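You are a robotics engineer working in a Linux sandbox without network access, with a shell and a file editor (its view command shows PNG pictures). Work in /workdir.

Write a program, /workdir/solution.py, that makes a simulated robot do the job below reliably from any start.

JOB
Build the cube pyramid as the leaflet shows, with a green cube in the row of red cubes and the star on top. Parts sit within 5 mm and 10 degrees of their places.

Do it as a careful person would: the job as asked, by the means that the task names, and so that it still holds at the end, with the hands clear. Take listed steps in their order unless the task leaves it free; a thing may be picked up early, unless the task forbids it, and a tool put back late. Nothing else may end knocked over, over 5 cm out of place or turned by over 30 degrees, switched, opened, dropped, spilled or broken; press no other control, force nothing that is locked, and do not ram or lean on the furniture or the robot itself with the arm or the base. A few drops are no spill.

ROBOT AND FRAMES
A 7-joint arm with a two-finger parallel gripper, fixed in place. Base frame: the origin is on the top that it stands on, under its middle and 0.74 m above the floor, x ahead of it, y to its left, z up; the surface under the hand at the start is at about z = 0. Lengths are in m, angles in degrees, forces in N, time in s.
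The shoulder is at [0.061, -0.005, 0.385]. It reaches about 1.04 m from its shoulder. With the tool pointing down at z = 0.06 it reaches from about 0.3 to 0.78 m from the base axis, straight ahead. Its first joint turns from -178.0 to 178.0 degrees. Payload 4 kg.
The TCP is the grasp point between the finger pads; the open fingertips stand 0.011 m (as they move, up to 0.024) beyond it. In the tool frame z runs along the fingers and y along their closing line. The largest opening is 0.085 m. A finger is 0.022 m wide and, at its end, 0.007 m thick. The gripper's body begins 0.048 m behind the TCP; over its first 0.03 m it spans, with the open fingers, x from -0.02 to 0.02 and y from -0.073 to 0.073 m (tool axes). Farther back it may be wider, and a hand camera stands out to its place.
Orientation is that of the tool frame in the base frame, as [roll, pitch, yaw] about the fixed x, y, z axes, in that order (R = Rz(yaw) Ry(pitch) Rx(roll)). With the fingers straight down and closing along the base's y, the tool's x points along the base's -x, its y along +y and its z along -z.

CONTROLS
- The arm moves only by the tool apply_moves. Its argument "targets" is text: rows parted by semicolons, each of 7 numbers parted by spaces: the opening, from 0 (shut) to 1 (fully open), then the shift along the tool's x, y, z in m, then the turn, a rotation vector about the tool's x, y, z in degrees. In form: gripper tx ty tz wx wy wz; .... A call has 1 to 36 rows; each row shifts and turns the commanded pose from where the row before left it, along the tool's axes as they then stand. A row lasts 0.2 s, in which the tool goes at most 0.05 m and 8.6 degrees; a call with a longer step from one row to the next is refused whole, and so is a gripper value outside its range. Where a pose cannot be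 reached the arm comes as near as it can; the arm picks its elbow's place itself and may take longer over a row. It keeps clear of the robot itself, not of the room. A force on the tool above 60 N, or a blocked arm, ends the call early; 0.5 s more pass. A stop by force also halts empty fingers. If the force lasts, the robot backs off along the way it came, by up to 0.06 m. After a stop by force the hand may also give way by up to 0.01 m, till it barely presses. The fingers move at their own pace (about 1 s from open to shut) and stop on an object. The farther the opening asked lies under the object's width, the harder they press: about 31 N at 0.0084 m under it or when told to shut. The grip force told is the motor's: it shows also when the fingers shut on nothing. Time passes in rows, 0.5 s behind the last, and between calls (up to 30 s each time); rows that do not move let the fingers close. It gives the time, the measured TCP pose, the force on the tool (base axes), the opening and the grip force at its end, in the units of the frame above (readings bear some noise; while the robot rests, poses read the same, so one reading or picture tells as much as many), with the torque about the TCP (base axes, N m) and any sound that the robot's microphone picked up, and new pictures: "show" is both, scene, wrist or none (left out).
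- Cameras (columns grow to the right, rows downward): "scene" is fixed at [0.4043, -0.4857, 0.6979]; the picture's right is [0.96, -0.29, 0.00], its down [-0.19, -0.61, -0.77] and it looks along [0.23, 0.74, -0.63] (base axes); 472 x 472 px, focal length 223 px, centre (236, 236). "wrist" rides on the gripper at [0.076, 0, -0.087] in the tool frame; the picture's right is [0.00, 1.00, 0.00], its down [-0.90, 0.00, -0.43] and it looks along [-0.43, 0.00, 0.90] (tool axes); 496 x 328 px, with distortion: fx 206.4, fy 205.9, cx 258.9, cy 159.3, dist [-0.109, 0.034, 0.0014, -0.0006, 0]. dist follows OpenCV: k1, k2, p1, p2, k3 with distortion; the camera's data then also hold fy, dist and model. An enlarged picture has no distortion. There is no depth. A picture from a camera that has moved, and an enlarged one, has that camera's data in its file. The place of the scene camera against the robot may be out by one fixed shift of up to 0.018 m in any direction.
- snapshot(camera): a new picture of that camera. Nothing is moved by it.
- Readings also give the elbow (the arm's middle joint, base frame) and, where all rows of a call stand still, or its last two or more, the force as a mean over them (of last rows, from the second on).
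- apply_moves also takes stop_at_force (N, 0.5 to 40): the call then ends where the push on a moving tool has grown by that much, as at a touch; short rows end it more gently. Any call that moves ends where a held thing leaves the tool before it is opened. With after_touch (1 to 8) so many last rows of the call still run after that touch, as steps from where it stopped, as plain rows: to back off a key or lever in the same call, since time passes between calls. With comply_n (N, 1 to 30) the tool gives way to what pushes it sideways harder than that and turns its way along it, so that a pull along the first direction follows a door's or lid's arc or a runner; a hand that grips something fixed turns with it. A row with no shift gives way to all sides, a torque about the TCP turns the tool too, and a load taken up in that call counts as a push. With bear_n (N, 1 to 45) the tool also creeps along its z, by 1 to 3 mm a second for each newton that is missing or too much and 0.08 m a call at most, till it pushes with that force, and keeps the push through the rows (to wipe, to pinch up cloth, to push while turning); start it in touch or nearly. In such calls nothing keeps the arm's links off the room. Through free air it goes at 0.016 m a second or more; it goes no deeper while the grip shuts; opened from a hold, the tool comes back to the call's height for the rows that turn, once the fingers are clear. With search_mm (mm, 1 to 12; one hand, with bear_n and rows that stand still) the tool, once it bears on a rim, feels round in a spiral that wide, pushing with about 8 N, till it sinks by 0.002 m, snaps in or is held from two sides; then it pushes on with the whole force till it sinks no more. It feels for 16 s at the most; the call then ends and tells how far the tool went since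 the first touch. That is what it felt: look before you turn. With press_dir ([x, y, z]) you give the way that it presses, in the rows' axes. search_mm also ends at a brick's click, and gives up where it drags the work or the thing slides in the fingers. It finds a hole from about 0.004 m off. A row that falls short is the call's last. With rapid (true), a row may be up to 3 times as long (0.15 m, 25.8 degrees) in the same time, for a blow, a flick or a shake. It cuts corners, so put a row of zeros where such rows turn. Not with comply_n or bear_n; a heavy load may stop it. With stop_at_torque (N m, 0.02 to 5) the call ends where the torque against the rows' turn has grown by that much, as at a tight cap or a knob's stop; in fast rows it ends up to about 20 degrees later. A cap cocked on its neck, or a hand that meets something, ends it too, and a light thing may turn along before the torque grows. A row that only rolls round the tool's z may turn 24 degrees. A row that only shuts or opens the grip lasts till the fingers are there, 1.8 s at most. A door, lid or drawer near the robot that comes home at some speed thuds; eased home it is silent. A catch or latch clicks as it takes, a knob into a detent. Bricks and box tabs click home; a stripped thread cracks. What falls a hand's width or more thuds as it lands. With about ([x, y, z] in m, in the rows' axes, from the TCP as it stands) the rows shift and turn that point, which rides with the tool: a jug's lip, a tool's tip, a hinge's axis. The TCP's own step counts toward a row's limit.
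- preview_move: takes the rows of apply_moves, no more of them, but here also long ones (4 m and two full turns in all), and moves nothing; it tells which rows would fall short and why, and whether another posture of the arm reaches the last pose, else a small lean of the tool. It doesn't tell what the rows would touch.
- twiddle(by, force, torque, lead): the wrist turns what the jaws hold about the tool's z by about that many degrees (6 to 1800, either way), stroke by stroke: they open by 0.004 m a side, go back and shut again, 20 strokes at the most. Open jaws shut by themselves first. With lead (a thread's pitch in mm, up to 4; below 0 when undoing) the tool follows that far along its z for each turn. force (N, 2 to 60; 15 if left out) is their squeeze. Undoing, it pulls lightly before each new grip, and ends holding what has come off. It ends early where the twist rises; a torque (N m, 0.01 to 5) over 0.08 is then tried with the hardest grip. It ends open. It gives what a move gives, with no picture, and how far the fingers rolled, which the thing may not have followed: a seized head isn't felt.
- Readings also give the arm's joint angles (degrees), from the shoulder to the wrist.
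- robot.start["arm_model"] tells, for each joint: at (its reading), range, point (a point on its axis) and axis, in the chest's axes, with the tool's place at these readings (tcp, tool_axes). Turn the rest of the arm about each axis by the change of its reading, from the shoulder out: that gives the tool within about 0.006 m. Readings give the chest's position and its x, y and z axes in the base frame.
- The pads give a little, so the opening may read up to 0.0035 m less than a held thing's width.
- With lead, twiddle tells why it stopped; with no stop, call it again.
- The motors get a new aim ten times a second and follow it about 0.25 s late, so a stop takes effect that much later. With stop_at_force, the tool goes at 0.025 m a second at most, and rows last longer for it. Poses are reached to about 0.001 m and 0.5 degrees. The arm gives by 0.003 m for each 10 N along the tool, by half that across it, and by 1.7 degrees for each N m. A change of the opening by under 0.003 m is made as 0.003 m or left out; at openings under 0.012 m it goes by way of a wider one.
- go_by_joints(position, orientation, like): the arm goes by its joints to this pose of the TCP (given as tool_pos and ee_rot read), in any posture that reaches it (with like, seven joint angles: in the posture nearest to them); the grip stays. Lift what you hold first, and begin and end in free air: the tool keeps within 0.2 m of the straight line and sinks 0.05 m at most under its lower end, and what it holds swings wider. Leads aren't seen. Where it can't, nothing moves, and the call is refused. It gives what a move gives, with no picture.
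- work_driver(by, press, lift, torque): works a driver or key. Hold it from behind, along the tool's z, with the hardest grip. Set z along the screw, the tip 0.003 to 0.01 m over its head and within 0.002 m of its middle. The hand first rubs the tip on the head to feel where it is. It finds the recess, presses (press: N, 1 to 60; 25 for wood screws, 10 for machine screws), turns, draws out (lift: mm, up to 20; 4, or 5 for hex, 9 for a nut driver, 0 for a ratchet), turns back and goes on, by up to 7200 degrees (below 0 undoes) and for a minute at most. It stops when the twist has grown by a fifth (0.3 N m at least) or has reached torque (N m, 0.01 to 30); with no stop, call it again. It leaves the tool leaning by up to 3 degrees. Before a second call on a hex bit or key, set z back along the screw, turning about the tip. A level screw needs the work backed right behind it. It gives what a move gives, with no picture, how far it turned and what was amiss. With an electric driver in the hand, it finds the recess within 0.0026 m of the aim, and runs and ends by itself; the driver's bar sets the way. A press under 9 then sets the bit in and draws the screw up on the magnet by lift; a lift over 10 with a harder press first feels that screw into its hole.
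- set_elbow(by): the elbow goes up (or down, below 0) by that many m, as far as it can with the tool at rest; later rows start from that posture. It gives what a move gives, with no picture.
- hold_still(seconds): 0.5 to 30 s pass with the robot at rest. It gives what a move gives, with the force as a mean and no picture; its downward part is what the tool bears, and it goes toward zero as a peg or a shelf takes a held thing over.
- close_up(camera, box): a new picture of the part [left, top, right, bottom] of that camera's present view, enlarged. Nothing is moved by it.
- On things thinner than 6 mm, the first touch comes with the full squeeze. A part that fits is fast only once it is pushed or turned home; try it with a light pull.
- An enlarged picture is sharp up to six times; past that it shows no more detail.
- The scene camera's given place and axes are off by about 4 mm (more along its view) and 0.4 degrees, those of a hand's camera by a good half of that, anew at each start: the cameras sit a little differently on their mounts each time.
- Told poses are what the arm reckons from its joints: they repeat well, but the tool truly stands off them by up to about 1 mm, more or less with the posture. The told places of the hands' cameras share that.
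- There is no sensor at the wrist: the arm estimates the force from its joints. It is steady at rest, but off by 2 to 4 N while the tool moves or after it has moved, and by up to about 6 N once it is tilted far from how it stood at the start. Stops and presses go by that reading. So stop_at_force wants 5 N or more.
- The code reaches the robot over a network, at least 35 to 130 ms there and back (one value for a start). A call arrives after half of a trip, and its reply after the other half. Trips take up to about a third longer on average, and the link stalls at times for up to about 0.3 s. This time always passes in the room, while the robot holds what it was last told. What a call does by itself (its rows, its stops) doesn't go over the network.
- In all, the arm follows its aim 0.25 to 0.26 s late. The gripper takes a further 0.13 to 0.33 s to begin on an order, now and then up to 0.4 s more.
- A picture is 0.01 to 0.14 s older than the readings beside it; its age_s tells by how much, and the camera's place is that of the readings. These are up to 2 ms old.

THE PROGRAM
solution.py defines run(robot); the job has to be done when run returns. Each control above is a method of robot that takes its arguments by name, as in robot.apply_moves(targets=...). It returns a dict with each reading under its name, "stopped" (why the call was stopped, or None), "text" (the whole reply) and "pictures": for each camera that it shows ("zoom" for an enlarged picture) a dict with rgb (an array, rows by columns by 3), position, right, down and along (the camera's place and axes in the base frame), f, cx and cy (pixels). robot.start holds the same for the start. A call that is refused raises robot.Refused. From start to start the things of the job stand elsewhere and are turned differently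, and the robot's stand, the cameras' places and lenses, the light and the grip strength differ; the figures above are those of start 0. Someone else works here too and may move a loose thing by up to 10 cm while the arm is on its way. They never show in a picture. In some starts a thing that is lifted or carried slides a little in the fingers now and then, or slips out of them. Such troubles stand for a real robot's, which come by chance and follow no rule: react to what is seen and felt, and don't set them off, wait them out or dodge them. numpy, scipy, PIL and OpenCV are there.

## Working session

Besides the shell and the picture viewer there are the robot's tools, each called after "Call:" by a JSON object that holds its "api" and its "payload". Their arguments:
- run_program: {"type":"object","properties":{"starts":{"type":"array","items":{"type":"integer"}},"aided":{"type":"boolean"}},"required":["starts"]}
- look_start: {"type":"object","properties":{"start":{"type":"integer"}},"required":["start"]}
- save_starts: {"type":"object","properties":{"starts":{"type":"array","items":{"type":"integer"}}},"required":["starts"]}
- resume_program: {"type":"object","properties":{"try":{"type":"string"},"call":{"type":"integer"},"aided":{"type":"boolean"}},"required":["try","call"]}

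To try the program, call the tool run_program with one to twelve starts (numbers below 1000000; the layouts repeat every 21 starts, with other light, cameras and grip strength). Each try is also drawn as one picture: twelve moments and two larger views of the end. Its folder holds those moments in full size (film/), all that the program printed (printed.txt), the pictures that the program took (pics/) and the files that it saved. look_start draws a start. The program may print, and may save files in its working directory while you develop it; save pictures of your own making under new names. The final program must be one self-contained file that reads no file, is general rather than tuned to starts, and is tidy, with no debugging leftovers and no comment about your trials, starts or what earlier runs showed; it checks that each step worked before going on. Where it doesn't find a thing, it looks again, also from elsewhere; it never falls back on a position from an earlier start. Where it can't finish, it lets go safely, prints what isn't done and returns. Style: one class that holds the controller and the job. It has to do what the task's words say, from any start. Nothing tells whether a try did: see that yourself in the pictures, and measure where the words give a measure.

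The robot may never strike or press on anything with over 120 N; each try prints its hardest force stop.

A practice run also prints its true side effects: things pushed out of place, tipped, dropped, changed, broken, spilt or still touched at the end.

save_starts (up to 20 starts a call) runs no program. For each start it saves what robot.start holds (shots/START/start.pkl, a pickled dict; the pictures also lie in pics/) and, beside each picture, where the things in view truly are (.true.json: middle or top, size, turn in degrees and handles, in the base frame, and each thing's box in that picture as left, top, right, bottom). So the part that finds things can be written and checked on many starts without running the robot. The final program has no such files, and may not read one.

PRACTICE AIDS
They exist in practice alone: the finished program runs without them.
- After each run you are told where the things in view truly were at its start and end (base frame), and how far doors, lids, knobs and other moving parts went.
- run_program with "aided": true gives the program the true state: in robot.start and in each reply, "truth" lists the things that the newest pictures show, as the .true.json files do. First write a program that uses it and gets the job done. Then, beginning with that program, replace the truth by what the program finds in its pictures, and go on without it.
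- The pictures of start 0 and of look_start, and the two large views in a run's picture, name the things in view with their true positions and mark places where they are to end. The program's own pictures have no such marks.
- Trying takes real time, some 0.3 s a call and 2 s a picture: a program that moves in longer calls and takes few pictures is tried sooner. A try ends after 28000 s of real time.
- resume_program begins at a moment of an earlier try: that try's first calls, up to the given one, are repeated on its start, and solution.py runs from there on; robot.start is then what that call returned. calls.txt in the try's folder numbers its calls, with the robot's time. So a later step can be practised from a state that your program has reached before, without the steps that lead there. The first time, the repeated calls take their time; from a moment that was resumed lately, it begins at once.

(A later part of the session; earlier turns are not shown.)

View /workdir/runs/043_start320/film.png

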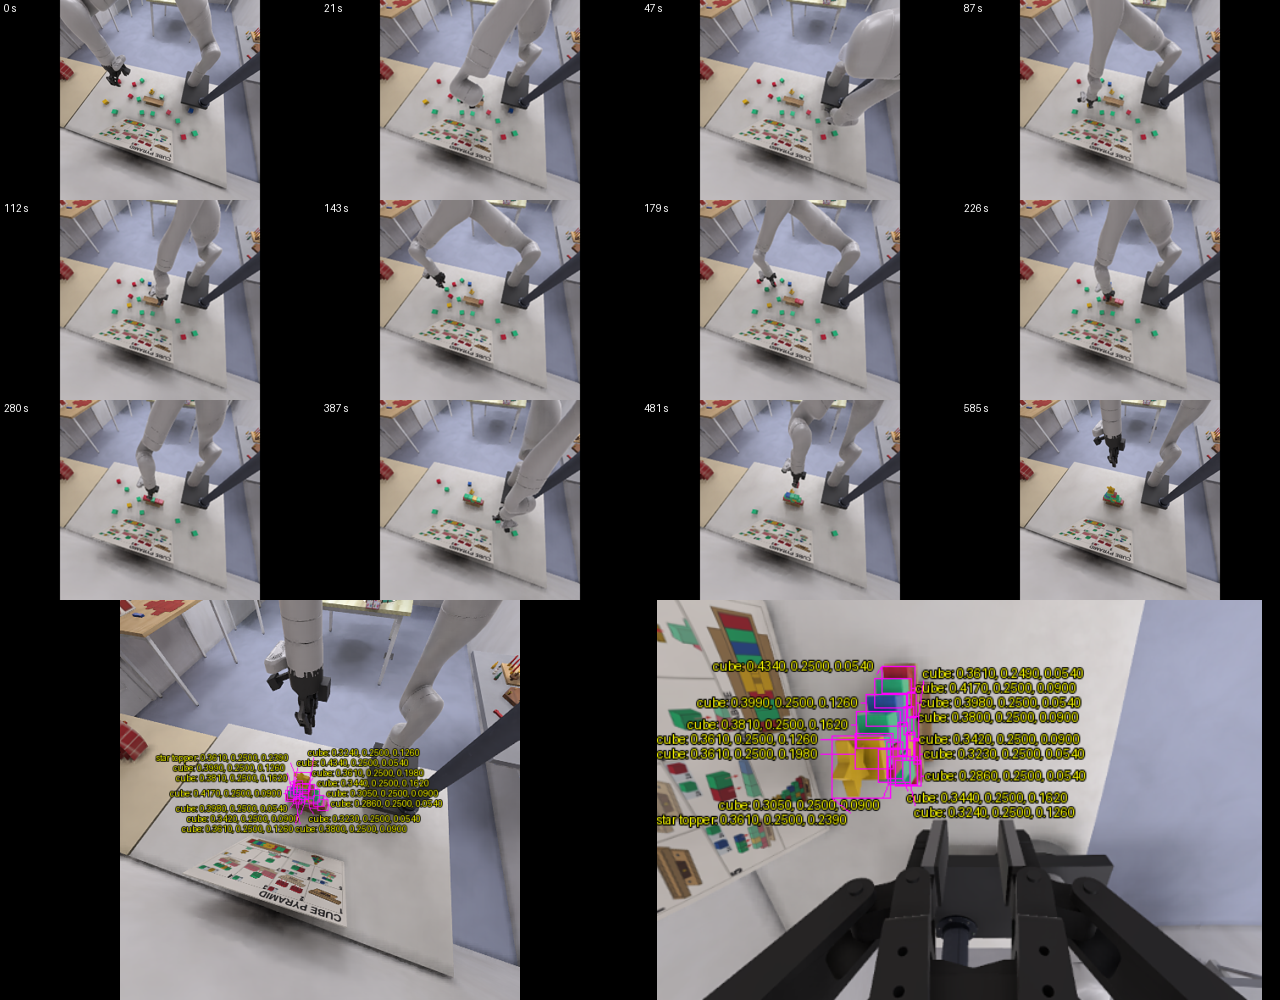

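```bash
cd /workdir && for d in runs/042_* runs/043_*; do echo "$d $(md5sum < $d/solution.py | cut -c1-8) printed: $(wc -c < $d/printed.txt) $(head -c 200 $d/printed.txt | tr '\n' '|')"; done; tail -c +29000 solution.py | head -c 26000
```

```text
runs/042_start300 9e00bef2 printed: 42 The pyramid stands, with the star on top.|
runs/042_start301 9e00bef2 printed: 42 The pyramid stands, with the star on top.|
runs/042_start302 9e00bef2 printed: 42 The pyramid stands, with the star on top.|
runs/042_start303 9e00bef2 printed: 42 The pyramid stands, with the star on top.|
runs/042_start304 9e00bef2 printed: 42 The pyramid stands, with the star on top.|
runs/042_start305 9e00bef2 printed: 42 The pyramid stands, with the star on top.|
runs/042_start306 9e00bef2 printed: 42 The pyramid stands, with the star on top.|
runs/042_start307 9e00bef2 printed: 42 The pyramid stands, with the star on top.|
runs/042_start308 9e00bef2 printed: 42 The pyramid stands, with the star on top.|
runs/042_start309 9e00bef2 printed: 42 The pyramid stands, with the star on top.|
runs/042_start310 9e00bef2 printed: 42 The pyramid stands, with the star on top.|
runs/043_start311 9e00bef2 printed: 42 The pyramid stands, with the star on top.|
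runs/043_start312 9e00bef2 printed: 42 The pyramid stands, with the star on top.|
runs/043_start313 9e00bef2 printed: 42 The pyramid stands, with the star on top.|
runs/043_start314 9e00bef2 printed: 42 The pyramid stands, with the star on top.|
runs/043_start315 9e00bef2 printed: 42 The pyramid stands, with the star on top.|
runs/043_start316 9e00bef2 printed: 42 The pyramid stands, with the star on top.|
runs/043_start317 9e00bef2 printed: 42 The pyramid stands, with the star on top.|
runs/043_start318 9e00bef2 printed: 42 The pyramid stands, with the star on top.|
runs/043_start319 9e00bef2 printed: 42 The pyramid stands, with the star on top.|
runs/043_start320 9e00bef2 printed: 42 The pyramid stands, with the star on top.|
se, pose) / view.f / 0.0006


def kalman_step(misses, covariance):
    """The likeliest values that bring misses(values) to zero, and their new covariance."""
    zero = np.zeros(len(covariance))
    slope = np.array([misses(zero + 1e-5 * step) - misses(zero) for step in np.eye(len(zero))]).T / 1e-5
    gain = np.linalg.solve(slope @ covariance @ slope.T + np.eye(len(slope)), slope @ covariance).T
    return -gain @ misses(zero), covariance - gain @ slope @ covariance


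# Arm and plans

def pose_from(reply):
    return make_pose(reply["tool_pos"], Rotation.from_euler("xyz", reply["ee_rot"], True).as_matrix())


def tool_at(start, joints):
    """The tool's pose at the joint angles, by the arm's model in the start's readings."""
    model = start["arm_model"]
    pose = make_pose(start["chest position"], np.transpose(start["chest axes"]))
    for point, axis, angle in zip(model["point"], np.array(model["axis"]), joints - np.radians(model["at"])):
        rotation = Rotation.from_rotvec(angle * axis).as_matrix()
        pose = pose @ make_pose(point - rotation @ point, rotation)
    return pose @ make_pose(model["tcp"], np.transpose(model["tool_axes"]))


def link_poses(tool):
    """The upper arm and the forearm, elbow up, for a tool pose; None if it is out of reach."""
    wrist = tool[:3, 3] - HAND_LENGTH * tool[:3, 2]
    span = np.linalg.norm(wrist - SHOULDER)
    if not 0.255 < span < 0.727:
        return None
    rise = np.arcsin((wrist - SHOULDER)[2] / span)
    upper = rise + np.arccos((UPPER_ARM ** 2 + span ** 2 - FOREARM ** 2) / (2 * UPPER_ARM * span))
    lower = rise - np.arccos((FOREARM ** 2 + span ** 2 - UPPER_ARM ** 2) / (2 * FOREARM * span))
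    swing = turn("z", bearing_of(wrist))
    links = make_pose(SHOULDER, swing @ turn("y", -upper)), make_pose(wrist, swing @ turn("y", -lower))
    return links if links[1][:3, 0] @ tool[:3, 2] > np.cos(np.radians(110)) else None


def wrist_roll(tool):
    """How far the tool's heading is turned from the way that the arm points."""
    return wrap(tool_state(tool)[3] - bearing_of(tool[:3, 3] - HAND_LENGTH * tool[:3, 2]))


def clearance(tool, hand, room):
    """How far hand and arm stay from the room, and the hand from the robot; -1 if out of reach."""
    links = link_poses(tool)
    if links is None:
        return -1.0
    return min(separation(hand, tool, ROBOT_PACK),
               *(separation(pack, pose, room) for pack, pose in zip([hand, *ARM_LINKS], [tool, *links])))


def backed_off(tool, rise=LIFT):
    """The tool drawn back and up by that height, halfway between its axis and the vertical."""
    way = UP - tool[:3, 2]
    return shifted(tool, way * rise / way[2])


def has_room(tool, opening, room):
    """Whether the open hand can go in to the tool pose and out again."""
    return all(clearance(backed_off(tool, rise), hand_pack(opening), room) > 0.002 + 0.05 * rise
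               for rise in np.linspace(0, LIFT, 5))


def steps_between(start, end, stride, swing):
    """Poses from one tool pose to another, at most a stride and a swing apart."""
    count = int(max(distance(start, end) / stride, angle_between(start, end) / swing)) + 1
    return [blend(start, end, share) for share in np.arange(1, count + 1) / count]


def poses_along(states, stride, swing):
    """Tool poses along a line of tool states, with a pause at each corner."""
    poses = []
    for start, end in itertools.pairwise(states):
        change = end - start
        count = np.ceil(max(np.linalg.norm(change[:3]) / stride, np.linalg.norm(change[3:]) / swing))
        for share in np.r_[0, np.arange(1, count + 1) / count] if count else []:
            state = start + share * change
            poses.append(tool_pose(state[:3], *state[3:]))
    return poses


def postures_along(postures, swing):
    """Joint angles along a line of postures, at most a swing apart."""
    return [joints for start, end in itertools.pairwise(postures)
            for joints in np.linspace(start, end, int(np.abs(end - start).max() / swing) + 2)[1:]]


def routes(start, end):
    """Lines of tool states from one state to another, the lower and straighter ones first."""
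    for radius, share in [(None, 0.5), *itertools.product((0.45, 0.33, 0.6), (0.5, 0, 1))]:
        for height in (0.0, 0.16, 0.22, 0.3, 0.38):
            first, last = start.copy(), end.copy()
            first[2], last[2] = max(start[2], height), max(end[2], height)
            middle = []
            if radius:
                bearing = (bearing_of(start) + bearing_of(end)) / 2
                middle = [np.r_[(SHOULDER + radius * turn("z", bearing) @ X)[:2], max(first[2], last[2]),
                                (start + share * (end - start))[3:]]]
            yield [start, first, *middle, last, end]


def row_text(poses, opening):
    """The rows that lead through the poses, in the form that apply_moves takes."""
    rows = []
    for start, end in itertools.pairwise(poses):
        step = np.linalg.inv(start) @ end
        numbers = [opening / FULL_OPENING, *step[:3, 3], *Rotation.from_matrix(step[:3, :3]).as_rotvec(True)]
        rows.append(" ".join(f"{number:.6f}" for number in numbers))
    return "; ".join(rows)


def righted(shape, pose):
    """The same pose, but for a cube with its axes renamed so that z points most nearly up."""
    if shape is not CUBE_SHAPE:
        return pose
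    top = np.abs(pose[2, :3]).argmax()
    x, z = pose[:3, (top + 1) % 3], pose[:3, top] * np.sign(pose[2, top])
    return make_pose(pose[:3, 3], np.c_[x, np.cross(z, x), z])


def alike_poses(shape, pose):
    return [pose @ flat_pose(0, 0, 0, 2 * np.pi * i / shape.symmetry) for i in range(shape.symmetry)]


def resting_poses(shape):
    return [pose for rest in shape.rests for pose in alike_poses(shape, rest)]


def grasp_choices(part, plain):
    """The ways to grip a part, the upright, square, deep and roomy ones first; or only plain ones.

    Flat faces square themselves between the closing fingers if the hand is not too skew to them.
    """
    leans = np.radians(range(-20, 21, 5) if plain else range(-55, 80, 5))
    choices = []
    for rank, hold in enumerate(part.shape.holds[:1] if plain else part.shape.holds):
        free = hold.flat and not plain
        skews, ways = np.radians(range(-18, 19, 6) if free else [0]), FULL_GRIPS + EDGE_GRIPS * free
        for pose in alike_poses(part.shape, part.pose):
            axis = pose[:3, :3] @ hold.axis
            heading = np.arctan2(axis[1], axis[0]) - np.pi / 2
            cost = rank + 0.05 * wrap(heading - bearing_of(pose[:3, 3])) ** 2
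            if abs(axis[2]) < 0.5:
                choices += [(cost + abs(lean) + 4 * abs(skew) + way.cost, pose, hold, heading, lean, skew, way)
                            for lean, skew, way in itertools.product(leans, skews, ways)]
    for _, pose, hold, heading, lean, skew, way in sorted(choices, key=lambda choice: choice[0]):
        tool = tool_pose(carry(pose, hold.centre) + 0.006 * abs(np.sin(lean)) * UP, heading + skew, lean)
        tool = tool @ make_pose(way.shift)
        if abs(wrist_roll(tool)) < MOST_ROLL and link_poses(tool):
            yield Record(tool=tool, part_pose=pose, hold=hold,
                         opening=min(hold.width + 0.03 * abs(skew) + way.spare, FULL_OPENING))


def grip_of(grasp):
    """The part's pose in the tool frame once the closing fingers have squared it."""
    grip = np.linalg.inv(grasp.tool) @ grasp.part_pose
    grip[:3, :3] = Rotation.align_vectors(-Y, grip[:3, :3] @ grasp.hold.axis)[0].as_matrix() @ grip[:3, :3]
    grip[1, 3] = 0
    return grip


def release_pose(shape, rest, grasp):
    """Where to let the gripped part go so that it comes to a resting pose, if the grip allows it.

    A hand that would have to lean far stands the part on an edge, from which it tips upright.
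    """
    tool = rest @ np.linalg.inv(grasp.grip)
    lean = tool_state(tool)[4]
    tip = np.sign(lean) * np.clip(abs(lean) - np.radians(40), 0, np.radians(28)) * (rest[2, 2] > 0.9)
    pose = tool @ make_pose(rotation=turn("y", -tip)) @ grasp.grip
    pivot = shape.corners[carry(pose, shape.corners)[:, 2].argmin()]
    pose = shifted(pose, carry(rest, pivot) - carry(pose, pivot))
    tool = pose @ np.linalg.inv(grasp.grip)
    clear = separation(hand_pack(grasp.hold.width + RELEASE), tool, packed([TABLE])) > 0.003
    return pose if clear and tool[2, 2] < -0.62 and abs(tool[2, 1]) < 0.15 else None


def free_ways(part, obstacles):
    """The level directions that lead a part away from the obstacles, the freest first."""
    body, steps = packed(part.shape.solids), np.linspace(0, SHOVE, 6)
    ways = [turn("z", angle) @ X for angle in np.radians(range(0, 360, 15))]
    gaps = np.array([[separation(body, shifted(part.pose, step * way), obstacles) for step in steps]
                     for way in ways])
    return [ways[i] for i in np.argsort(-gaps[:, -1])
            if (gaps[i] > min(gaps[i, 0], 0.01) - 0.002 + 0.15 * steps).all()]


def shove_choices(part, ways):
    """Lines of tool poses along which shut fingertips push a part one of the ways over the table."""
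    for lean, way, aside, roll in itertools.product(np.radians([0, 20, -20, 40]), ways, (0, 0.012, -0.012),
                                                    np.radians(sorted(range(-120, 121, 30), key=abs))):
        behind = (part.shape.corners @ part.pose[:3, :3].T @ way).min() - 0.018
        tip = part.pose[:3, 3] + behind * way + aside * np.cross(UP, way)
        tool = tool_pose((*tip[:2], 0.006 + 0.011 * abs(np.sin(lean))), bearing_of(tip) + roll, lean)
        yield [shifted(tool @ make_pose(-finger_reach(0.0) * UP), step * way)
               for step in np.linspace(0, SHOVE + 0.01, 5)]


def pyramid_slots():
    """The places of the parts in the stand's frame, in the leaflet's order.

    The lip is how deep a part has to go into a close fit: the tray, or the star's own socket.
    """
    slots, below = [], []
    for level, colours in enumerate(ROWS):
        height = TRAY_FLOOR + (level + 0.5) * CUBE
        below = [Record(name=f"{COLOUR_NAMES[colour]} cube {i + 1} of row {level + 1}", colour=colour,
                        shape=CUBE_SHAPE, rests_on=below[i:i + 2], part=None,
                        lip=0.0 if level else TRAY_RIM - TRAY_FLOOR,
                        pose=flat_pose((i - (len(colours) - 1) / 2) * PITCH, 0, height, 0))
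                 for i, colour in enumerate(colours)]
        slots += below if level else [below[i] for i in (0, 1, 4, 3, 2)]
    seat = shifted(below[0].pose, (CUBE / 2 - STAR_SOCKET + STAR_HEIGHT / 2) * UP)
    return slots + [Record(name="star", colour=YELLOW, shape=STAR_SHAPE, rests_on=below, part=None,
                           lip=STAR_SOCKET, pose=seat)]


def suits(part, slot):
    return part.colour == slot.colour and part.shape is slot.shape


def solids_of(parts):
    return [solid for part in parts for solid in moved(part.shape.solids, part.pose)]


def neighbours(parts, others):
    return [part for part in parts if any(0 < distance(part.pose, other.pose) < 0.1 for other in others)]


def without(parts, *left_out):
    return [part for part in parts if all(part is not other for other in left_out)]


class PyramidBuilder:
    """The controller and the job. A step that fails raises RuntimeError and is planned anew."""

    def __init__(self, robot):
        self.robot = robot
        self.slots = pyramid_slots()
        self.stand = None
        self.leaflet = None
        self.spots = []
        self.parts = []
        self.lost = 0
        self.review_due = False
        self.held = None
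        self.opening = FULL_OPENING
        self.read(robot.start)
        self.mount = np.linalg.inv(self.tool) @ camera_pose(robot.start["pictures"]["wrist"])
        self.doubt = np.diag(np.r_[MOUNT_ERROR, FLAT] ** 2)

    # Moving

    def read(self, reply, aim=None):
        """Take in the readings after a move toward the aim, and notice the loss of a held part."""
        self.tool = pose_from(reply)
        self.aim = self.tool if aim is None or reply["stopped"] else aim
        self.width = reply["gripper_width"]
        self.force = np.array(reply["contact_force"])
        self.joints = np.radians(reply["joint angles"])
        if self.held and self.width < self.held.hold.width - 0.006:
            self.held = None
            raise RuntimeError("the part slipped out of the fingers")

    def follow(self, poses, **options):
        """Move through closely spaced poses; tells whether nothing stopped the arm."""
        for first in range(0, len(poses), 36):
            batch = poses[first:first + 36]
            reply = self.robot.apply_moves(targets=row_text([self.aim, *batch], self.opening), **options)
            self.read(reply, batch[-1])
            if reply["stopped"]:
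                return False
        return True

    def glide(self, poses):
        """Move through free air and come to rest; what the arm then misses by corrects the aim."""
        if not self.follow(poses + poses[-1:] * 2) or distance(self.tool, self.aim) > 0.008:
            raise RuntimeError("the arm was stopped on its way")
        self.aim = blend(self.aim, self.tool, 0.6)

    def move(self, goal):
        self.glide(steps_between(self.aim, goal, 0.025, np.radians(6)))

    def feel_toward(self, goal):
        """Move slowly, and no farther than to a touch; tells whether the way was free."""
        start, line = self.aim[:3, 3], goal[:3, 3] - self.aim[:3, 3]
        stride = np.clip(np.linalg.norm(line) / 6, 0.002, 0.005)
        if self.follow(steps_between(self.aim, goal, stride, np.radians(2)), stop_at_force=TOUCH_FORCE):
            return True
        self.aim = make_pose(start + line * ((self.tool[:3, 3] - start) @ line) / (line @ line), goal[:3, :3])
        return False

    def settle(self, goal, tolerance):
        """Creep up on the goal until the held part's foot is that near it sideways, or touches."""
        foot, force = carry(self.held.grip, -self.held.shape.height / 2 * UP), self.force
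        for attempt in range(8):
            miss = carry(goal, foot) - carry(self.tool, foot)
            if (np.linalg.norm(miss[:2]) < tolerance * (1 + attempt / 6) and abs(miss[2]) < 0.001
                    or np.linalg.norm(self.force - force) > 6):
                return
            self.move(goal)

    def set_opening(self, opening):
        self.opening = opening
        self.follow([self.aim])

    def can_follow(self, poses):
        """Whether the robot's own preview finds the poses in reach."""
        poses = poses[::-1][::len(poses) // 36 + 1][::-1]
        return "would fall short" not in self.robot.preview_move(
            targets=row_text([self.aim, *poses], self.opening))

    def route_to(self, goal):
        """The poses of the lowest route to the goal that is clear and in reach, if there is one."""
        if abs(self.aim[2, 1]) > 0.1:
            return None
        start, end = tool_state(self.aim), tool_state(goal)
        roll = self.joints[6] + wrap(wrist_roll(self.aim) - self.joints[6])
        end[3] = start[3] + wrap(end[3] - wrist_roll(goal)) - wrap(start[3] - roll) + wrist_roll(goal) - roll
        hand, room = self.hand(), self.room(self.parts)
        ends = [(pose, clearance(pose, hand, room) - 0.003) for pose in (self.aim, goal)]
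        for margin, route in itertools.product((0.015, 0.005), routes(start, end)):
            if all(clearance(pose, hand, room) > min(margin, *(gap + 0.2 * distance(pose, at) for at, gap in ends))
                   for pose in poses_along(route, 0.02, np.radians(5))):
                poses = poses_along(route, 0.04, np.radians(8)) + [goal]
                if self.can_follow(poses):
                    return poses
        return None

    def take_posture(self, joints):
        """Go to the joint angles; if the robot finds no way, lead the tool as the joints would."""
        line = [tool_at(self.robot.start, step) for step in postures_along([self.joints, joints], 0.1)]
        try:
            reply = self.robot.go_by_joints(
                position=line[-1][:3, 3].tolist(), like=np.degrees(joints).tolist(),
                orientation=Rotation.from_matrix(line[-1][:3, :3]).as_euler("xyz", True).tolist())
        except self.robot.Refused:
            self.glide([pose for start, end in itertools.pairwise([self.aim, *line])
                        for pose in steps_between(start, end, 0.04, np.radians(8))])
            return
        self.read(reply)
        if reply["stopped"]:
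            raise RuntimeError("the arm was stopped on its way")

    def unwind(self):
        """Rise above everything and go to the plain posture, keeping clear of singular ones."""
        self.follow(steps_between(self.aim, shifted(self.aim, max(0.0, 0.38 - self.aim[2, 3]) * UP), 0.025, 1))
        self.aim = self.tool
        bearing = bearing_of((self.tool if self.stand is None else self.stand)[:3, 3])
        hand, room = self.hand(), self.room(self.parts)
        for elbow in np.radians([110, 94, 125]):
            untwisted = np.array([bearing, PLAIN_POSTURE[0], 0, elbow, 0, np.copysign(0.4, self.joints[5]), 0])
            postures = [self.joints, untwisted, np.r_[bearing, PLAIN_POSTURE]]
            if all(separation(hand, tool_at(self.robot.start, joints), room) > 0.02
                   for joints in postures_along(postures, 0.1)):
                for joints in postures_along(postures, 1.2):
                    self.take_posture(joints)
                return

    def travel(self, goal):
        """Go through free air to the goal; a wrist bent back or a dead end calls for a new posture."""
        if self.joints[5] < 0 and not self.held:
            self.unwind()
        poses = self.route_to(goal)
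        if poses is None:
            self.unwind()
            poses = self.route_to(goal)
        if poses is None:
            raise RuntimeError("there is no clear route")
        self.glide(poses)

    def hand(self):
        if self.held:
            return packed(hand_solids(self.width) + moved(self.held.shape.solids, self.held.grip))
        return packed(hand_solids(self.width) + finger_solids(self.opening))

    def fixtures(self):
        if self.leaflet is None:
            return []
        return moved(LEAFLET_ROOM, self.leaflet) + moved(STAND_SHAPE.solids, self.stand)

    def room(self, parts, solids=()):
        """What the arm has to keep clear of, with the given parts and further solids."""
        return packed([TABLE, *self.fixtures(), *solids_of(parts), *solids])

    # Seeing

    def look(self, box=None):
        """A view from the wrist camera, enlarged if a box is given."""
        if box is None:
            view = make_view(self.robot.snapshot(camera="wrist")["pictures"]["wrist"])
        else:
            view = make_view(self.robot.close_up(camera="wrist", box=box)["pictures"]["zoom"])
        view.tool, view.pose = self.tool, self.tool @ self.mount
        view.hand = moved(finger_solids(self.width), self.tool)
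        if self.held:
            self.measure_grip(view, box is not None)
            view.hand += moved(self.held.shape.solids, self.tool @ self.held.grip)
        return view

    def fuse(self, view, fit, spread, pose=None):
        """Correct the camera's mount and the stand's pose by the edges of a fit.

        The fit is of the stand, or of a held part that is at the pose to within the spread; the
        part's corrected pose is returned.
        """
        def model(values):
            mount, stand = self.mount @ twist_pose(values[:6]), self.stand @ twist_pose(values[6:12])
            view.pose = view.tool @ mount
            return mount, stand, (stand if pose is None else pose) @ twist_pose(values[12:])

        values, doubt = kalman_step(lambda values: edge_misses(view, fit, model(values)[2]),
                                    block_diag(self.doubt, np.diag(spread ** 2)))
        self.doubt = doubt[:12, :12]
        self.mount, self.stand, pose = model(values)
        return pose

    def measure_grip(self, view, enlarged):
        """Find the held part in the view; it can slide between the pads and turn about them."""
        part, axis = self.held, np.abs(self.held.hold.axis)
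        blockers = solids_of(self.parts)
        slides = sorted(itertools.product((0, 1, -1, 2, -2), (0, -1, 1, -2, -3, -4), (0, 1, -1, 2, -2)),
                        key=lambda slide: np.abs(slide).sum())
        starts = (shifted(self.tool @ part.grip, 0.004 * (x * self.tool[:3, 0] + z * UP))
                  @ twist_pose(np.r_[0, 0, 0, 0.2 * angle * axis]) for x, z, angle in slides)
        fit = best_fit(view, part.shape, starts, np.r_[0.003 - 0.0023 * axis, 0.008 + 0.09 * axis], 0.003, blockers)
        if fit.share < 0.5 or fit.count < 25:
            return
        gripped = self.tool @ part.gripped
        slide = np.linalg.inv(gripped) @ fit.pose
        if abs(slide[2, 3]) > 0.0025 or angle_between(gripped, fit.pose) > np.radians(4.5):
            part.gripped = np.linalg.inv(self.tool) @ fit.pose
            part.grip, part.slid = part.gripped, True
        elif enlarged:
            spread = np.r_[0.003 - 0.0028 * axis, 0.004 + 0.02 * part.slid * axis]
            spread[2] = 0.002 if part.slid else 0.0006
            part.grip = np.linalg.inv(self.tool) @ self.fuse(view, fit, spread, gripped)

    def sight_stand(self, view):
        """Follow the tray's rim, which seems to shift a little with the arm's posture."""
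        fit = fit_edges(view, STAND_SHAPE, self.stand, (0.001, 0.001, 0.001, 0, 0, 0.005), 0.002,
                        solids_of(self.parts))
        if fit.share > 0.7 and fit.count > 12:
            self.doubt[6:, 6:] += np.diag(POSTURE_ERROR ** 2)
            self.fuse(view, fit, READING_ERROR)

    def scenery(self):
        return ROBOT_BODY + moved([LEAFLET_CARD], self.leaflet) + moved(STAND_SHAPE.solids, self.stand)

    def observe(self, view):
        """Bring the list of parts up to date with what the view shows."""
        for part in sorted(self.parts, key=lambda part: distance(part.pose, view.pose)):
            self.track(view, part)
        clear = open_area(view, moved([LEAFLET_CARD], self.leaflet))
        least = 0.15 * (CUBE * view.f / view.pose[2, 3]) ** 2
        for colour in COLOUR_NAMES:
            known = clear & open_area(view, solids_of([part for part in self.parts if part.colour == colour]))
            for blob in blobs((view.labels == colour) & known, least)[:12]:
                self.discover(view, blob, colour, known & (blob | (view.labels == 0)), 2)
        self.match_slots()

    def fit_part(self, view, shape, pose, reach, blockers):
        """Fit a part as resting on the table or in a row, unless a tilted or raised pose fits far better."""
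        rests = resting_poses(shape) + [make_pose(slot.pose[2, 3] * UP) for slot in self.slots if slot.shape is shape]
        rest = min(rests, key=lambda rest: np.linalg.norm(rest[2] - pose[2]))
        flat = Record(share=-1.0)
        if abs(rest[2, 3] - pose[2, 3]) < 0.01 and rest[2, :3] @ pose[2, :3] > 0.9:
            level = flat_pose(*pose[:2, 3], 0, yaw_of(pose @ np.linalg.inv(rest))) @ rest
            flat = fit_edges(view, shape, level, FLAT, reach, blockers, rest[:3, :3].T)
        if flat.share > 0.65:
            return flat
        free = fit_edges(view, shape, pose, FREE, reach, blockers)
        free.pose = righted(shape, free.pose)
        clearly = rest[2, :3] @ free.pose[2, :3] < np.cos(np.radians(8))
        return free if flat.share < 0 or (free.share > 0.8 and (clearly or flat.share < 0.4)) else flat

    def track(self, view, part):
        """Refine a part's pose if the view is a good one, and forget the part if it is not there."""
        span = distance(view.pose, part.pose)
        if span > max(FAR, part.span) or self.is_covered(part):
            return
        blockers = self.scenery() + solids_of(without(self.parts, part))
        sight, cover = colour_cover(view, part.shape, part.pose, part.colour, blockers)
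        seated = any(part is slot.part for slot in self.slots)
        if seated:
            good_view = self.over_tray(view.tool[:3, 3]) and view.pose[2, 3] - part.pose[2, 3] > 0.87 * span
        else:
            good_view = span < max(NEAR, 0.9 * part.span)
        if sight < (0.5 if seated else 0.35) or (cover > 0.5 and not good_view):
            return
        fit = self.fit_part(view, part.shape, part.pose, 0.001 + 0.008 * part.span, blockers)
        if fit.share > 0.65 and colour_cover(view, part.shape, fit.pose, part.colour, blockers)[1] > 0.5:
            if fit.count > 20 and (seated or sight > 0.7 or part.span < NEAR):
                part.pose, part.span = fit.pose, span
        elif cover < 0.3 or (sight > 0.8 and fit.share < (0.4 if seated or span > NEAR else 0.65)):
            self.parts = without(self.parts, part)
        self.match_slots()

    def guess_part(self, view, blob, colour, known):
        """The likeliest part behind a patch of colour, on the table or on the stand, if any."""
        middle = middle_of(blob)
        levels = [0.0] + [level for level in TRAY_FLOOR + CUBE * np.arange(len(ROWS) + 1)
                          if self.over_tray(on_level(view, middle, level + CUBE / 2)[0])
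                          and level < max([TRAY_FLOOR] + [part.pose[2, 3] for part in self.parts]) + CUBE * 0.6]
        blockers = self.scenery() + solids_of(self.parts)
        best, likeliest = 0.0, None
        for shape, level in itertools.product((CUBE_SHAPE, STAR_SHAPE)[:1 + (colour == YELLOW)], levels):
            for index, rest in enumerate(shape.rests):
                yaws = np.arange(0, 2 * np.pi / (1 if index else shape.symmetry), np.radians(10))
                share, pose = match_outline(view, shape, blob, known, [shifted(rest, level * UP)], yaws)
                if share < 0.65 or not self.within_reach(pose):
                    continue
                spa
```

```bash
cd /workdir && tail -c +55000 solution.py | head -c 29500
```

```text
n = distance(view.pose, pose)
                fit = self.fit_part(view, shape, pose, 0.002 + 0.006 * span, blockers)
                sight, cover = colour_cover(view, shape, fit.pose, colour, blockers)
                merit = share + 0.3 * fit.share * (span < 0.4) - 0.05 * (level > 0) - 0.1 * (index > 0)
                if (merit > best and sight > 0.4 and cover > 0.6 and (fit.share > 0.55 or share > 0.8)
                        and all(distance(fit.pose, part.pose) > 0.8 * CUBE for part in self.parts)):
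                    best = merit
                    likeliest = Record(colour=colour, shape=shape, pose=fit.pose,
                                       span=span if sight > 0.7 else max(span, 0.4))
        return likeliest

    def discover(self, view, blob, colour, known, splits):
        """Add the part that a patch of colour shows, or the several that it is made of."""
        part = self.guess_part(view, blob, colour, known)
        span = np.linalg.norm(on_level(view, middle_of(blob), CUBE / 2)[0] - view.pose[:3, 3])
        if part:
            self.parts.append(part)
        elif splits and 1.5 < blob.sum() / (CUBE * view.f / span) ** 2 < 8:
            for half in split_in_two(blob):
                self.discover(view, half, colour, known & (half | ~blob), splits - 1)

    def in_stand(self, point):
        return carry(np.linalg.inv(self.stand), point)

    def over_tray(self, point):
        return (np.abs(self.in_stand(point)[:2]) < np.add(TRAY_OUTER, 0.008)).all()

    def within_reach(self, pose):
        return (np.linalg.norm((pose[:3, 3] - SHOULDER)[:2]) < 1.02
                and carry(np.linalg.inv(self.leaflet), pose[:3, 3])[1] < 0.2)

    def match_slots(self):
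        """Note which part sits in each slot, well within the tolerance and on a sound base."""
        for slot in self.slots:
            seat = self.stand @ slot.pose
            slot.part = next((part for part in self.parts
                              if suits(part, slot) and all(below.part for below in slot.rests_on)
                              and distance(part.pose, seat) < (0.0046 if part is slot.part else 0.0036)
                              and any(angle_between(pose, seat) < np.radians(7)
                                      for pose in alike_poses(CUBE_SHAPE, part.pose))), None)

    def is_covered(self, part):
        return any(part is below.part for slot in self.slots if slot.part for below in slot.rests_on)

    def loose_parts(self):
        return without(self.parts, *(slot.part for slot in self.slots))

    def parts_for(self, slot):
        return [part for part in self.loose_parts() if suits(part, slot)]

    def parts_amiss(self):
        """The parts that lie on the stand but not in a slot, the highest first."""
        return sorted((part for part in self.loose_parts()
                       if part.pose[2, 3] > TRAY_FLOOR and self.over_tray(part.pose[:3, 3])),
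                      key=lambda part: -part.pose[2, 3])

    def missing(self):
        """How many of the job's parts are nowhere to be seen."""
        parts = self.parts + ([self.held] if self.held else [])
        return sum(sum(suits(part, slot) for part in parts) <= sum(suits(other, slot) for other in self.slots[:i])
                   for i, slot in enumerate(self.slots))

    # Getting to know the room

    def find_stand(self):
        """The stand's rough pose, from the fixed camera or from turning the hand's camera."""
        views = [make_view(self.robot.snapshot(camera="scene")["pictures"]["scene"]), self.look()]
        bearing = bearing_of(self.aim[:3, 3])
        self.move(shifted(self.aim, max(0.0, 0.33 - self.aim[2, 3]) * UP))
        for roll in np.radians([120, 40, -40, -120, 0]):
            share, stand = max(map(spot_stand, views), key=lambda match: match[0])
            if share > 0.7:
                return stand
            self.travel(tool_pose((*(SHOULDER + 0.36 * turn("z", 0.7 * bearing) @ X)[:2], 0.36), bearing + roll))
            views = [self.look()]
        raise RuntimeError("the stand is not to be seen")

    def survey(self):
        """Find the stand, its front, the leaflet and the parts, and calibrate the camera."""
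        stand = self.find_stand()
        bearing = bearing_of(stand[:3, 3])
        rolls = np.radians([105, 0, -105]) * np.sign(self.joints[6] or 1)
        views = []
        for roll in rolls:
            self.travel(tool_pose(stand[:3, 3] + 0.42 * UP, bearing + roll, 0.15))
            views.append(self.look())
        share, stand = max(map(spot_stand, views), key=lambda match: match[0])
        if share < 0.7:
            raise RuntimeError("the stand is not where it seemed to be")
        leaflet, share = fit_leaflet(views, stand)
        if share < 0.5:
            raise RuntimeError("the leaflet is not to be seen")
        if carry(np.linalg.inv(stand), leaflet[:3, 3])[1] < 0:
            stand = stand @ flat_pose(0, 0, 0, np.pi)
        self.stand, self.leaflet = stand, leaflet
        self.calibrate(bearing + rolls[::-1])
        for view in views:
            view.pose = view.tool @ self.mount
            self.observe(view)
        self.search()
        self.choose_spots()

    def calibrate(self, headings):
        """Look at the tray's rim from close by, with the hand turned to each of the headings."""
        sightings = 0
        for heading, lean in zip(headings, (0.3, -0.1, 0.3)):
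            self.travel(tool_pose(carry(self.stand, TRAY_RIM * UP), heading, lean) @ make_pose((-0.022, 0, -0.155)))
            view = self.look(AHEAD_BOX)
            fit = fit_stand(view, self.stand)
            if fit.share > 0.7:
                self.fuse(view, fit, READING_ERROR + POSTURE_ERROR)
                sightings += 1
        if sightings < 2:
            raise RuntimeError("the stand's rim is not clearly seen")
        self.doubt[6:, 6:] += np.diag(4 * POSTURE_ERROR ** 2)

    def look_closely(self, part):
        """Observe a part from as near and as steeply as the hand has room for, best along the row."""
        hand, room, bearing = self.hand(), self.room(self.parts), bearing_of(part.pose[:3, 3])
        rolls = [wrap(yaw_of(self.stand) - bearing, np.pi), *np.radians([0, 60, -60])]
        for back, lean, roll in itertools.product((0.1, 0.16, 0.25), np.radians([0, 20, -20, 40, 60]), rolls):
            tool = tool_pose(part.pose[:3, 3], bearing + roll, lean) @ make_pose(-back * UP)
            if clearance(tool, hand, room) > 0.02:
                self.travel(tool)
                self.observe(self.look())
                return

    def search(self):
        """Look over the table from one place after another until all parts are known.

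        From afar the star can pass for a cube, so a yellow part too many is looked at closely.
        """
        places = [self.in_stand(self.aim[:3, 3])[:2], (0, -0.05), (0.2, -0.05), (-0.2, -0.05), (0, -0.2),
                  (0.35, 0), (-0.35, 0)]
        for (along, across), roll in itertools.product(places, np.radians([70, -70])):
            for part in self.loose_parts():
                if part.colour == YELLOW and part.span > NEAR and sum(suits(other, part) for other in self.parts) > 1:
                    self.look_closely(part)
            if not self.missing():
                break
            point = carry(self.stand, np.array([along, min(across, 0.08), 0.36])) - SHOULDER
            point[:2] *= np.clip(np.linalg.norm(point[:2]), 0.36, 0.62) / np.linalg.norm(point[:2])
            tool = tool_pose(SHOULDER + point, bearing_of(SHOULDER + point) + roll, 0.2)
            if clearance(tool, self.hand(), self.room(self.parts)) > 0.02:
                self.travel(tool)
                self.observe(self.look())
        self.lost = self.missing()

    def review(self):
        """Measure the pyramid's uncovered parts closely: after a mishap, and for the star's tight fit."""
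        for slot in self.slots[::-1]:
            if slot.part and not self.is_covered(slot.part):
                slot.part.span = FAR
                self.look_closely(slot.part)
                self.observe(self.look(PART_BOX))
        self.review_due = False

    def choose_spots(self):
        """Places in reach, amid where the parts lie, to set a part down for a new grip."""
        patch = ConvexHull([pose[:2, 3] for pose in [self.stand, self.leaflet] + [part.pose for part in self.parts]])
        grid = carry(self.stand, np.array([(x, y, 0) for x in np.arange(-0.45, 0.46, 0.025)
                                           for y in np.arange(-0.3, 0.11, 0.025)]))
        self.spots = [spot for spot in grid
                      if (patch.equations @ np.r_[spot[:2], 1]).max() < 0.03
                      and 0.28 < np.linalg.norm((spot - SHOULDER)[:2]) < 0.72 and bearing_of(spot) < 1.4
                      and (np.abs(self.in_stand(spot)[:2]) > (0.16, 0.095)).any()]

    # Planning

    def seat_for(self, slot, part, grasp):
        """The slot's pose on the stand, turned so that the hand has room to set the part there."""
        seats = [seat for seat in alike_poses(slot.shape, slot.pose) if abs(seat[1, :3] @ grasp.hold.axis) > 0.9]
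        tools = [(self.stand @ seat @ np.linalg.inv(grasp.grip), seat) for seat in seats]
        room = self.room(without(self.parts, part))
        for tool, seat in sorted(tools, key=lambda pair: abs(wrist_roll(pair[0]))):
            if (abs(wrist_roll(tool)) < MOST_ROLL and tool[2, 2] < -0.9
                    and has_room(tool, grasp.hold.width + RELEASE, room)):
                return seat
        return None

    def free_spot(self):
        """Where to let the held part go, away from other parts, and the pose that it rests in then.

        It is upright and easy to take if the grip allows; otherwise it lies ready to be righted.
        """
        part, room = self.held, self.room(self.parts)

        def gap(spot):
            return min([0.11] + [np.linalg.norm((other.pose[:3, 3] - spot)[:2]) for other in self.parts])

        def cost(spot):
            handy = (0.34 < np.linalg.norm((spot - SHOULDER)[:2]) < 0.65
                     and (np.abs(self.in_stand(spot)[:2]) > (0.19, 0.12)).any())
            return np.linalg.norm(spot - self.aim[:3, 3]) - 20 * gap(spot) - handy

        spots = sorted((spot for spot in self.spots if gap(spot) > 0.06), key=cost)[:60]
        ways = [(release, rest) for rest in resting_poses(part.shape)
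                if (release := release_pose(part.shape, rest, part)) is not None]
        for (release, rest), roll, spot in itertools.product(ways, np.radians([0, 45, -45, 90, -90]), spots):
            place = flat_pose(*spot, bearing_of(spot) + roll - tool_state(self.tool_for(release))[3])
            placed = Record(shape=part.shape, pose=place @ rest)
            if has_room(self.tool_for(place @ release), part.hold.width + RELEASE, room) and (
                    not self.is_awkward(placed) if rest[2, 2] > 0.9 else self.righting_grasp(placed)):
                return place @ release, placed.pose
        raise RuntimeError("there is no free spot on the table")

    def is_awkward(self, part):
        """Whether the part would be hard to grip plainly once the pyramid stands."""
        room = self.room([Record(shape=slot.shape, pose=self.stand @ slot.pose) for slot in self.slots[:-1]])
        return part.pose[2, 2] < 0.9 or not any(
            has_room(grasp.tool, grasp.opening, room) for grasp in grasp_choices(part, True))

    def grasps(self, part, plain, shift=0.0):
        """The grasps for which the hand has room, the best first, of a part where it is or that far on."""
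        there = Record(shape=part.shape, pose=shifted(part.pose, shift))
        room = self.room(without(self.parts, part), moved(part.shape.plinth, there.pose))
        for grasp in grasp_choices(there, plain):
            if has_room(grasp.tool, grasp.opening, room):
                grasp.grip = grip_of(grasp)
                yield grasp

    def righting_grasp(self, part):
        """A grasp with which the part can be stood upright on the table, if there is one."""
        return next((grasp for grasp in self.grasps(part, False)
                     if release_pose(part.shape, part.shape.rests[0], grasp) is not None), None)

    def plan_grasp(self, part, slot):
        """A grasp with which the part can go into the slot or, without a slot, onto the table."""
        if slot is None:
            return self.righting_grasp(part) or next(self.grasps(part, False), None)
        return next((grasp for grasp in self.grasps(part, True)
                     if self.seat_for(slot, part, grasp) is not None), None)

    def choose(self, slot):
        """The part to pick next, and the slot if it can go there directly; None if there is none.

        Parts that lie amiss on the stand come first, then those that are hard to grip. Where
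        such a part or a wanted one can't be gripped, its neighbours are taken away.
        """
        loose = sorted(self.loose_parts(), key=lambda part: distance(part.pose, self.stand))
        awkward = self.parts_amiss()[:1] or list(filter(self.is_awkward, loose))
        wanted = [part for part in loose if suits(part, slot)]
        for parts in awkward, neighbours(loose, awkward), wanted, neighbours(loose, wanted):
            for goal, part in itertools.product((slot, None), parts):
                if (goal is None or suits(part, slot)) and self.plan_grasp(part, goal):
                    return part, goal
        return None

    def plan_shove(self, part):
        """A line of tool poses that pushes a part toward where it can be gripped, if there is one."""
        others = without(self.parts, part)
        before, after = self.room(self.parts), self.room(others)

        def helps(way):
            return any(next(self.grasps(part, False, count * SHOVE * way), None) for count in (1, 2, 3))

        ways = filter(helps, free_ways(part, packed(ROBOT_BODY + self.fixtures() + solids_of(others))))
        return next((line for line in shove_choices(part, ways)
                     if has_room(line[0], 0.0, before) and all(has_room(tool, 0.0, after) for tool in line)), None)

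    # Handling

    def pick(self, part, slot):
        """Go to the part, look at it again and lift it; nothing is gripped if it has gone."""
        for looks in range(3):
            grasp = self.plan_grasp(part, slot)
            if grasp is None:
                raise RuntimeError("there is no room to grip the part")
            standoff, self.opening = backed_off(grasp.tool), grasp.opening
            near = distance(standoff, self.aim) < 0.012 and angle_between(standoff, self.aim) < 0.2
            (self.move if near else self.travel)(standoff)
            if looks == 2 or (looks and near):
                break
            self.observe(self.look())
            part = next((other for other in self.parts_for(part) if distance(other.pose, part.pose) < 0.02), None)
            if part is None:
                return
        if abs(self.width - self.opening) > 0.004:
            self.set_opening(grasp.opening)
        self.feel_toward(grasp.tool)
        if distance(self.tool, grasp.tool) < 0.003:
            self.set_opening(0.0)
            if abs(self.width - grasp.hold.width) < 0.0035:
                grasp.tool = make_pose(self.tool[:3, 3], grasp.tool[:3, :3])
                part.grip = part.gripped = grip_of(grasp)
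                part.hold, part.slid = grasp.hold, False
                self.held, self.parts = part, without(self.parts, part)
            else:
                self.set_opening(grasp.opening)
        self.move(standoff)
        if not self.held:
            self.observe(self.look())
            raise RuntimeError("the grip failed")

    def shove(self, line):
        """Push with shut fingers along a line of tool poses, and see where the part is then."""
        self.opening = 0.0
        self.travel(backed_off(line[0]))
        if self.feel_toward(line[0]):
            self.feel_toward(line[-1])
        self.move(backed_off(self.aim))
        self.set_opening(FULL_OPENING)
        self.observe(self.look())

    def free_up(self, slot):
        """Look closely at the parts for the slot and, if none can be gripped, push one clear."""
        for part in self.parts_for(slot):
            self.look_closely(part)
        if self.choose(slot):
            return
        for part in self.parts_for(slot):
            line = part.pose[2, 3] < TRAY_RIM and self.plan_shove(part)
            if line:
                self.shove(line)
                return
        raise RuntimeError(f"no part can be had for the {slot.name}")

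    def tool_for(self, pose, rise=0.0):
        """The tool pose that holds the part that high above a pose."""
        return shifted(pose, rise * UP) @ np.linalg.inv(self.held.grip)

    def lower(self, pose, rise):
        """Take the held part straight down to that height above the pose; tells if it got there."""
        level = self.tool_for(pose, rise)[2, 3]
        self.feel_toward(shifted(self.aim, (level - self.tool[2, 3]) * UP))
        return self.tool[2, 3] < level + 0.0022

    def let_go(self, pose):
        """Open the fingers, draw back and see whether the part stands at the pose."""
        part, self.held = self.held, None
        part.pose, part.span = righted(part.shape, pose), 0.25
        self.parts.append(part)
        self.set_opening(min(part.hold.width + RELEASE, FULL_OPENING))
        self.move(backed_off(self.aim))
        self.observe(self.look())

    def set_down(self):
        """Stand the held part on a free spot of the table."""
        release, rest = self.free_spot()
        self.travel(backed_off(self.tool_for(release)))
        self.observe(self.look())
        if any(distance(other.pose, rest) < 0.055 for other in self.parts):
            raise RuntimeError("the spot on the table is taken")
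        self.look(HELD_BOX)
        goal = self.tool_for(release)
        self.move(backed_off(goal))
        self.feel_toward(goal)
        if self.tool[2, 3] > goal[2, 3] + 0.025:
            self.move(backed_off(goal))
            raise RuntimeError("the part met something above the table")
        self.let_go(rest)

    def set_down_here(self):
        """Lower the held part onto whatever is under it, and let it go there."""
        height = carry(self.tool @ self.held.grip, self.held.shape.corners)[:, 2].min()
        self.feel_toward(shifted(self.aim, -height * UP))
        if separation(self.hand(), self.tool, self.room(self.parts)) > CUBE:
            raise RuntimeError("the part is too high to let it go")
        self.let_go(self.tool @ self.held.grip)

    def spaced(self, slot, seat, gap):
        """The seat's place in the room, that far from its neighbours and the tray's ends.

        The cubes in the tray close up toward its ends, which leaves room for the middle one.
        """
        if slot.shape is STAR_SHAPE:
            top, pose = slot.rests_on[0].part.pose, self.stand @ seat
            return flat_pose(*top[:2, 3], pose[2, 3], yaw_of(pose) + wrap(yaw_of(top) - yaw_of(pose), np.pi / 2))
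        low, high = np.array([-1, 1]) * (TRAY_INNER[0] - CUBE / 2) - seat[0, 3]
        for part in self.parts:
            along, across, up = self.in_stand(part.pose[:3, 3]) - seat[:3, 3]
            if abs(up) < CUBE / 3 and abs(across) < CUBE / 2:
                low, high = (max(low, along + CUBE), high) if along < 0 else (low, min(high, along - CUBE))
        if high - low < -0.002 or low > 0.004 or high < -0.004:
            raise RuntimeError(f"the place of the {slot.name} is not free")
        wish = 0.0 if slot.rests_on else 0.001 * np.sign(seat[0, 3])
        shift = np.clip(wish, low + gap, high - gap) if high - low > 2 * gap else (low + high) / 2
        return self.stand @ shifted(seat, shift * X)

    def look_at_seat(self, slot):
        """See the held part, the stand and the parts around the slot in one picture."""
        view = self.look(HELD_BOX)
        if not slot.rests_on:
            self.sight_stand(view)
        self.observe(view)
        if not all(below.part for below in slot.rests_on):
            raise RuntimeError(f"the {slot.name} has no sound base")

    def insert(self, slot, seat, start, end, nudges):
        """Line the held part up at one height over its seat and lower it to the other."""
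        for nudge in nudges:
            self.look_at_seat(slot)
            entry = shifted(self.spaced(slot, seat, 0.003), turn("z", tool_state(self.aim)[3])[:, :2] @ nudge / 1000)
            self.settle(self.tool_for(entry, start), 0.0003 + 0.008 * start)
            if self.lower(entry, end):
                return
            self.move(shifted(self.aim, (self.tool_for(entry, start)[2, 3] - self.aim[2, 3]) * UP))
        raise RuntimeError(f"the {slot.name} does not go into its place")

    def place(self, slot, seat):
        """Bring the held part in from the side, line it up over its seat and lower it."""
        is_cube = slot.shape is CUBE_SHAPE
        hover = 0.015 + (CUBE if is_cube else slot.lip)
        side = np.sign(self.in_stand(self.aim[:3, 3])[1]) * Y
        self.travel(self.tool_for(self.stand @ shifted(seat, 0.06 * side), hover))
        self.look_at_seat(slot)
        if self.seat_for(slot, self.held, self.held) is None:
            return
        self.move(self.tool_for(self.spaced(slot, seat, 0.003), hover))
        self.insert(slot, seat, hover, slot.lip + 0.003, GAP_NUDGES)
        if slot.lip:
            self.insert(slot, seat, slot.lip + 0.003, slot.lip - 0.004, TRAY_NUDGES if is_cube else SOCKET_NUDGES)
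        goal = self.spaced(slot, seat, 0.001 if slot.rests_on else 0.0003)
        if is_cube:
            self.settle(self.tool_for(goal, 0.0025), 0.0007)
        self.lower(goal, -0.001)
        self.let_go(self.tool @ self.held.grip)
        self.review_due = slot is self.slots[-2]

    # The job

    def fill(self, slot):
        """One step toward filling the slot."""
        if self.held:
            ready = suits(self.held, slot) and not self.review_due and not self.parts_amiss()
            seat = self.seat_for(slot, self.held, self.held) if ready else None
            if seat is None:
                self.set_down()
            else:
                self.place(slot, seat)
            return
        if self.missing() > self.lost or not self.parts_for(slot):
            self.search()
        if self.review_due:
            self.review()
        for slot in self.open_slots()[:1]:
            choice = self.choose(slot)
            if choice:
                self.pick(*choice)
            else:
                self.free_up(slot)

    def open_slots(self):
        return [slot for slot in self.slots if not slot.part]

    def inspect(self):
        """Take the hand clear of the pyramid and look at it once more, from the side."""
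        for across in (-0.11, 0.11):
            tool = tool_pose(carry(self.stand, np.array([0, across, 0.37])), tool_state(self.aim)[3])
            if clearance(tool, self.hand(), self.room(self.parts)) > 0.03:
                self.travel(tool)
                break
        self.observe(self.look())

    def withdraw(self):
        """Draw the hand back from whatever it stands close to."""
        if distance(self.aim, self.tool) > 0.004:
            self.aim = self.tool
        if self.aim[2, 3] < (0.33 if self.stand is not None and self.over_tray(self.aim[:3, 3]) else 0.09):
            self.move(backed_off(self.aim, 0.05))

    def attempt(self, *steps):
        """Take the steps in turn; tells whether all of them worked."""
        try:
            for step in steps:
                step()
        except (RuntimeError, ValueError, self.robot.Refused) as trouble:
            print(f"Setback: {trouble}.")
            return False
        return True

    def advance(self):
        """Do what is next."""
        if not self.spots:
            self.survey()
        else:
            self.fill(self.open_slots()[0])
        if not self.open_slots():
            self.inspect()

    def give_up(self):
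        """Let go of a held part as safely as can be, and tell what is not done."""
        for step in [self.set_down] * 2 + [self.set_down_here] * 3:
            if self.held and not self.attempt(step):
                self.attempt(self.withdraw)
        print("Not done:", ", ".join(slot.name for slot in self.open_slots()))

    def run(self):
        setbacks = 0
        for _ in range(MOST_STEPS):
            if not self.attempt(self.advance):
                setbacks += 1
                self.review_due = True
                self.attempt(self.withdraw)
            if not self.open_slots():
                print("The pyramid stands, with the star on top.")
                return
            if setbacks > MOST_SETBACKS:
                break
        self.give_up()


def run(robot):
    PyramidBuilder(robot).run()
```

```bash
cd /workdir && tail -c +84500 solution.py; echo ------; grep -nE "open\(|truth|pickle|imwrite|\.save|sleep" solution.py; python3 -m py_compile solution.py && echo compiled
```

```text
------
compiled
```

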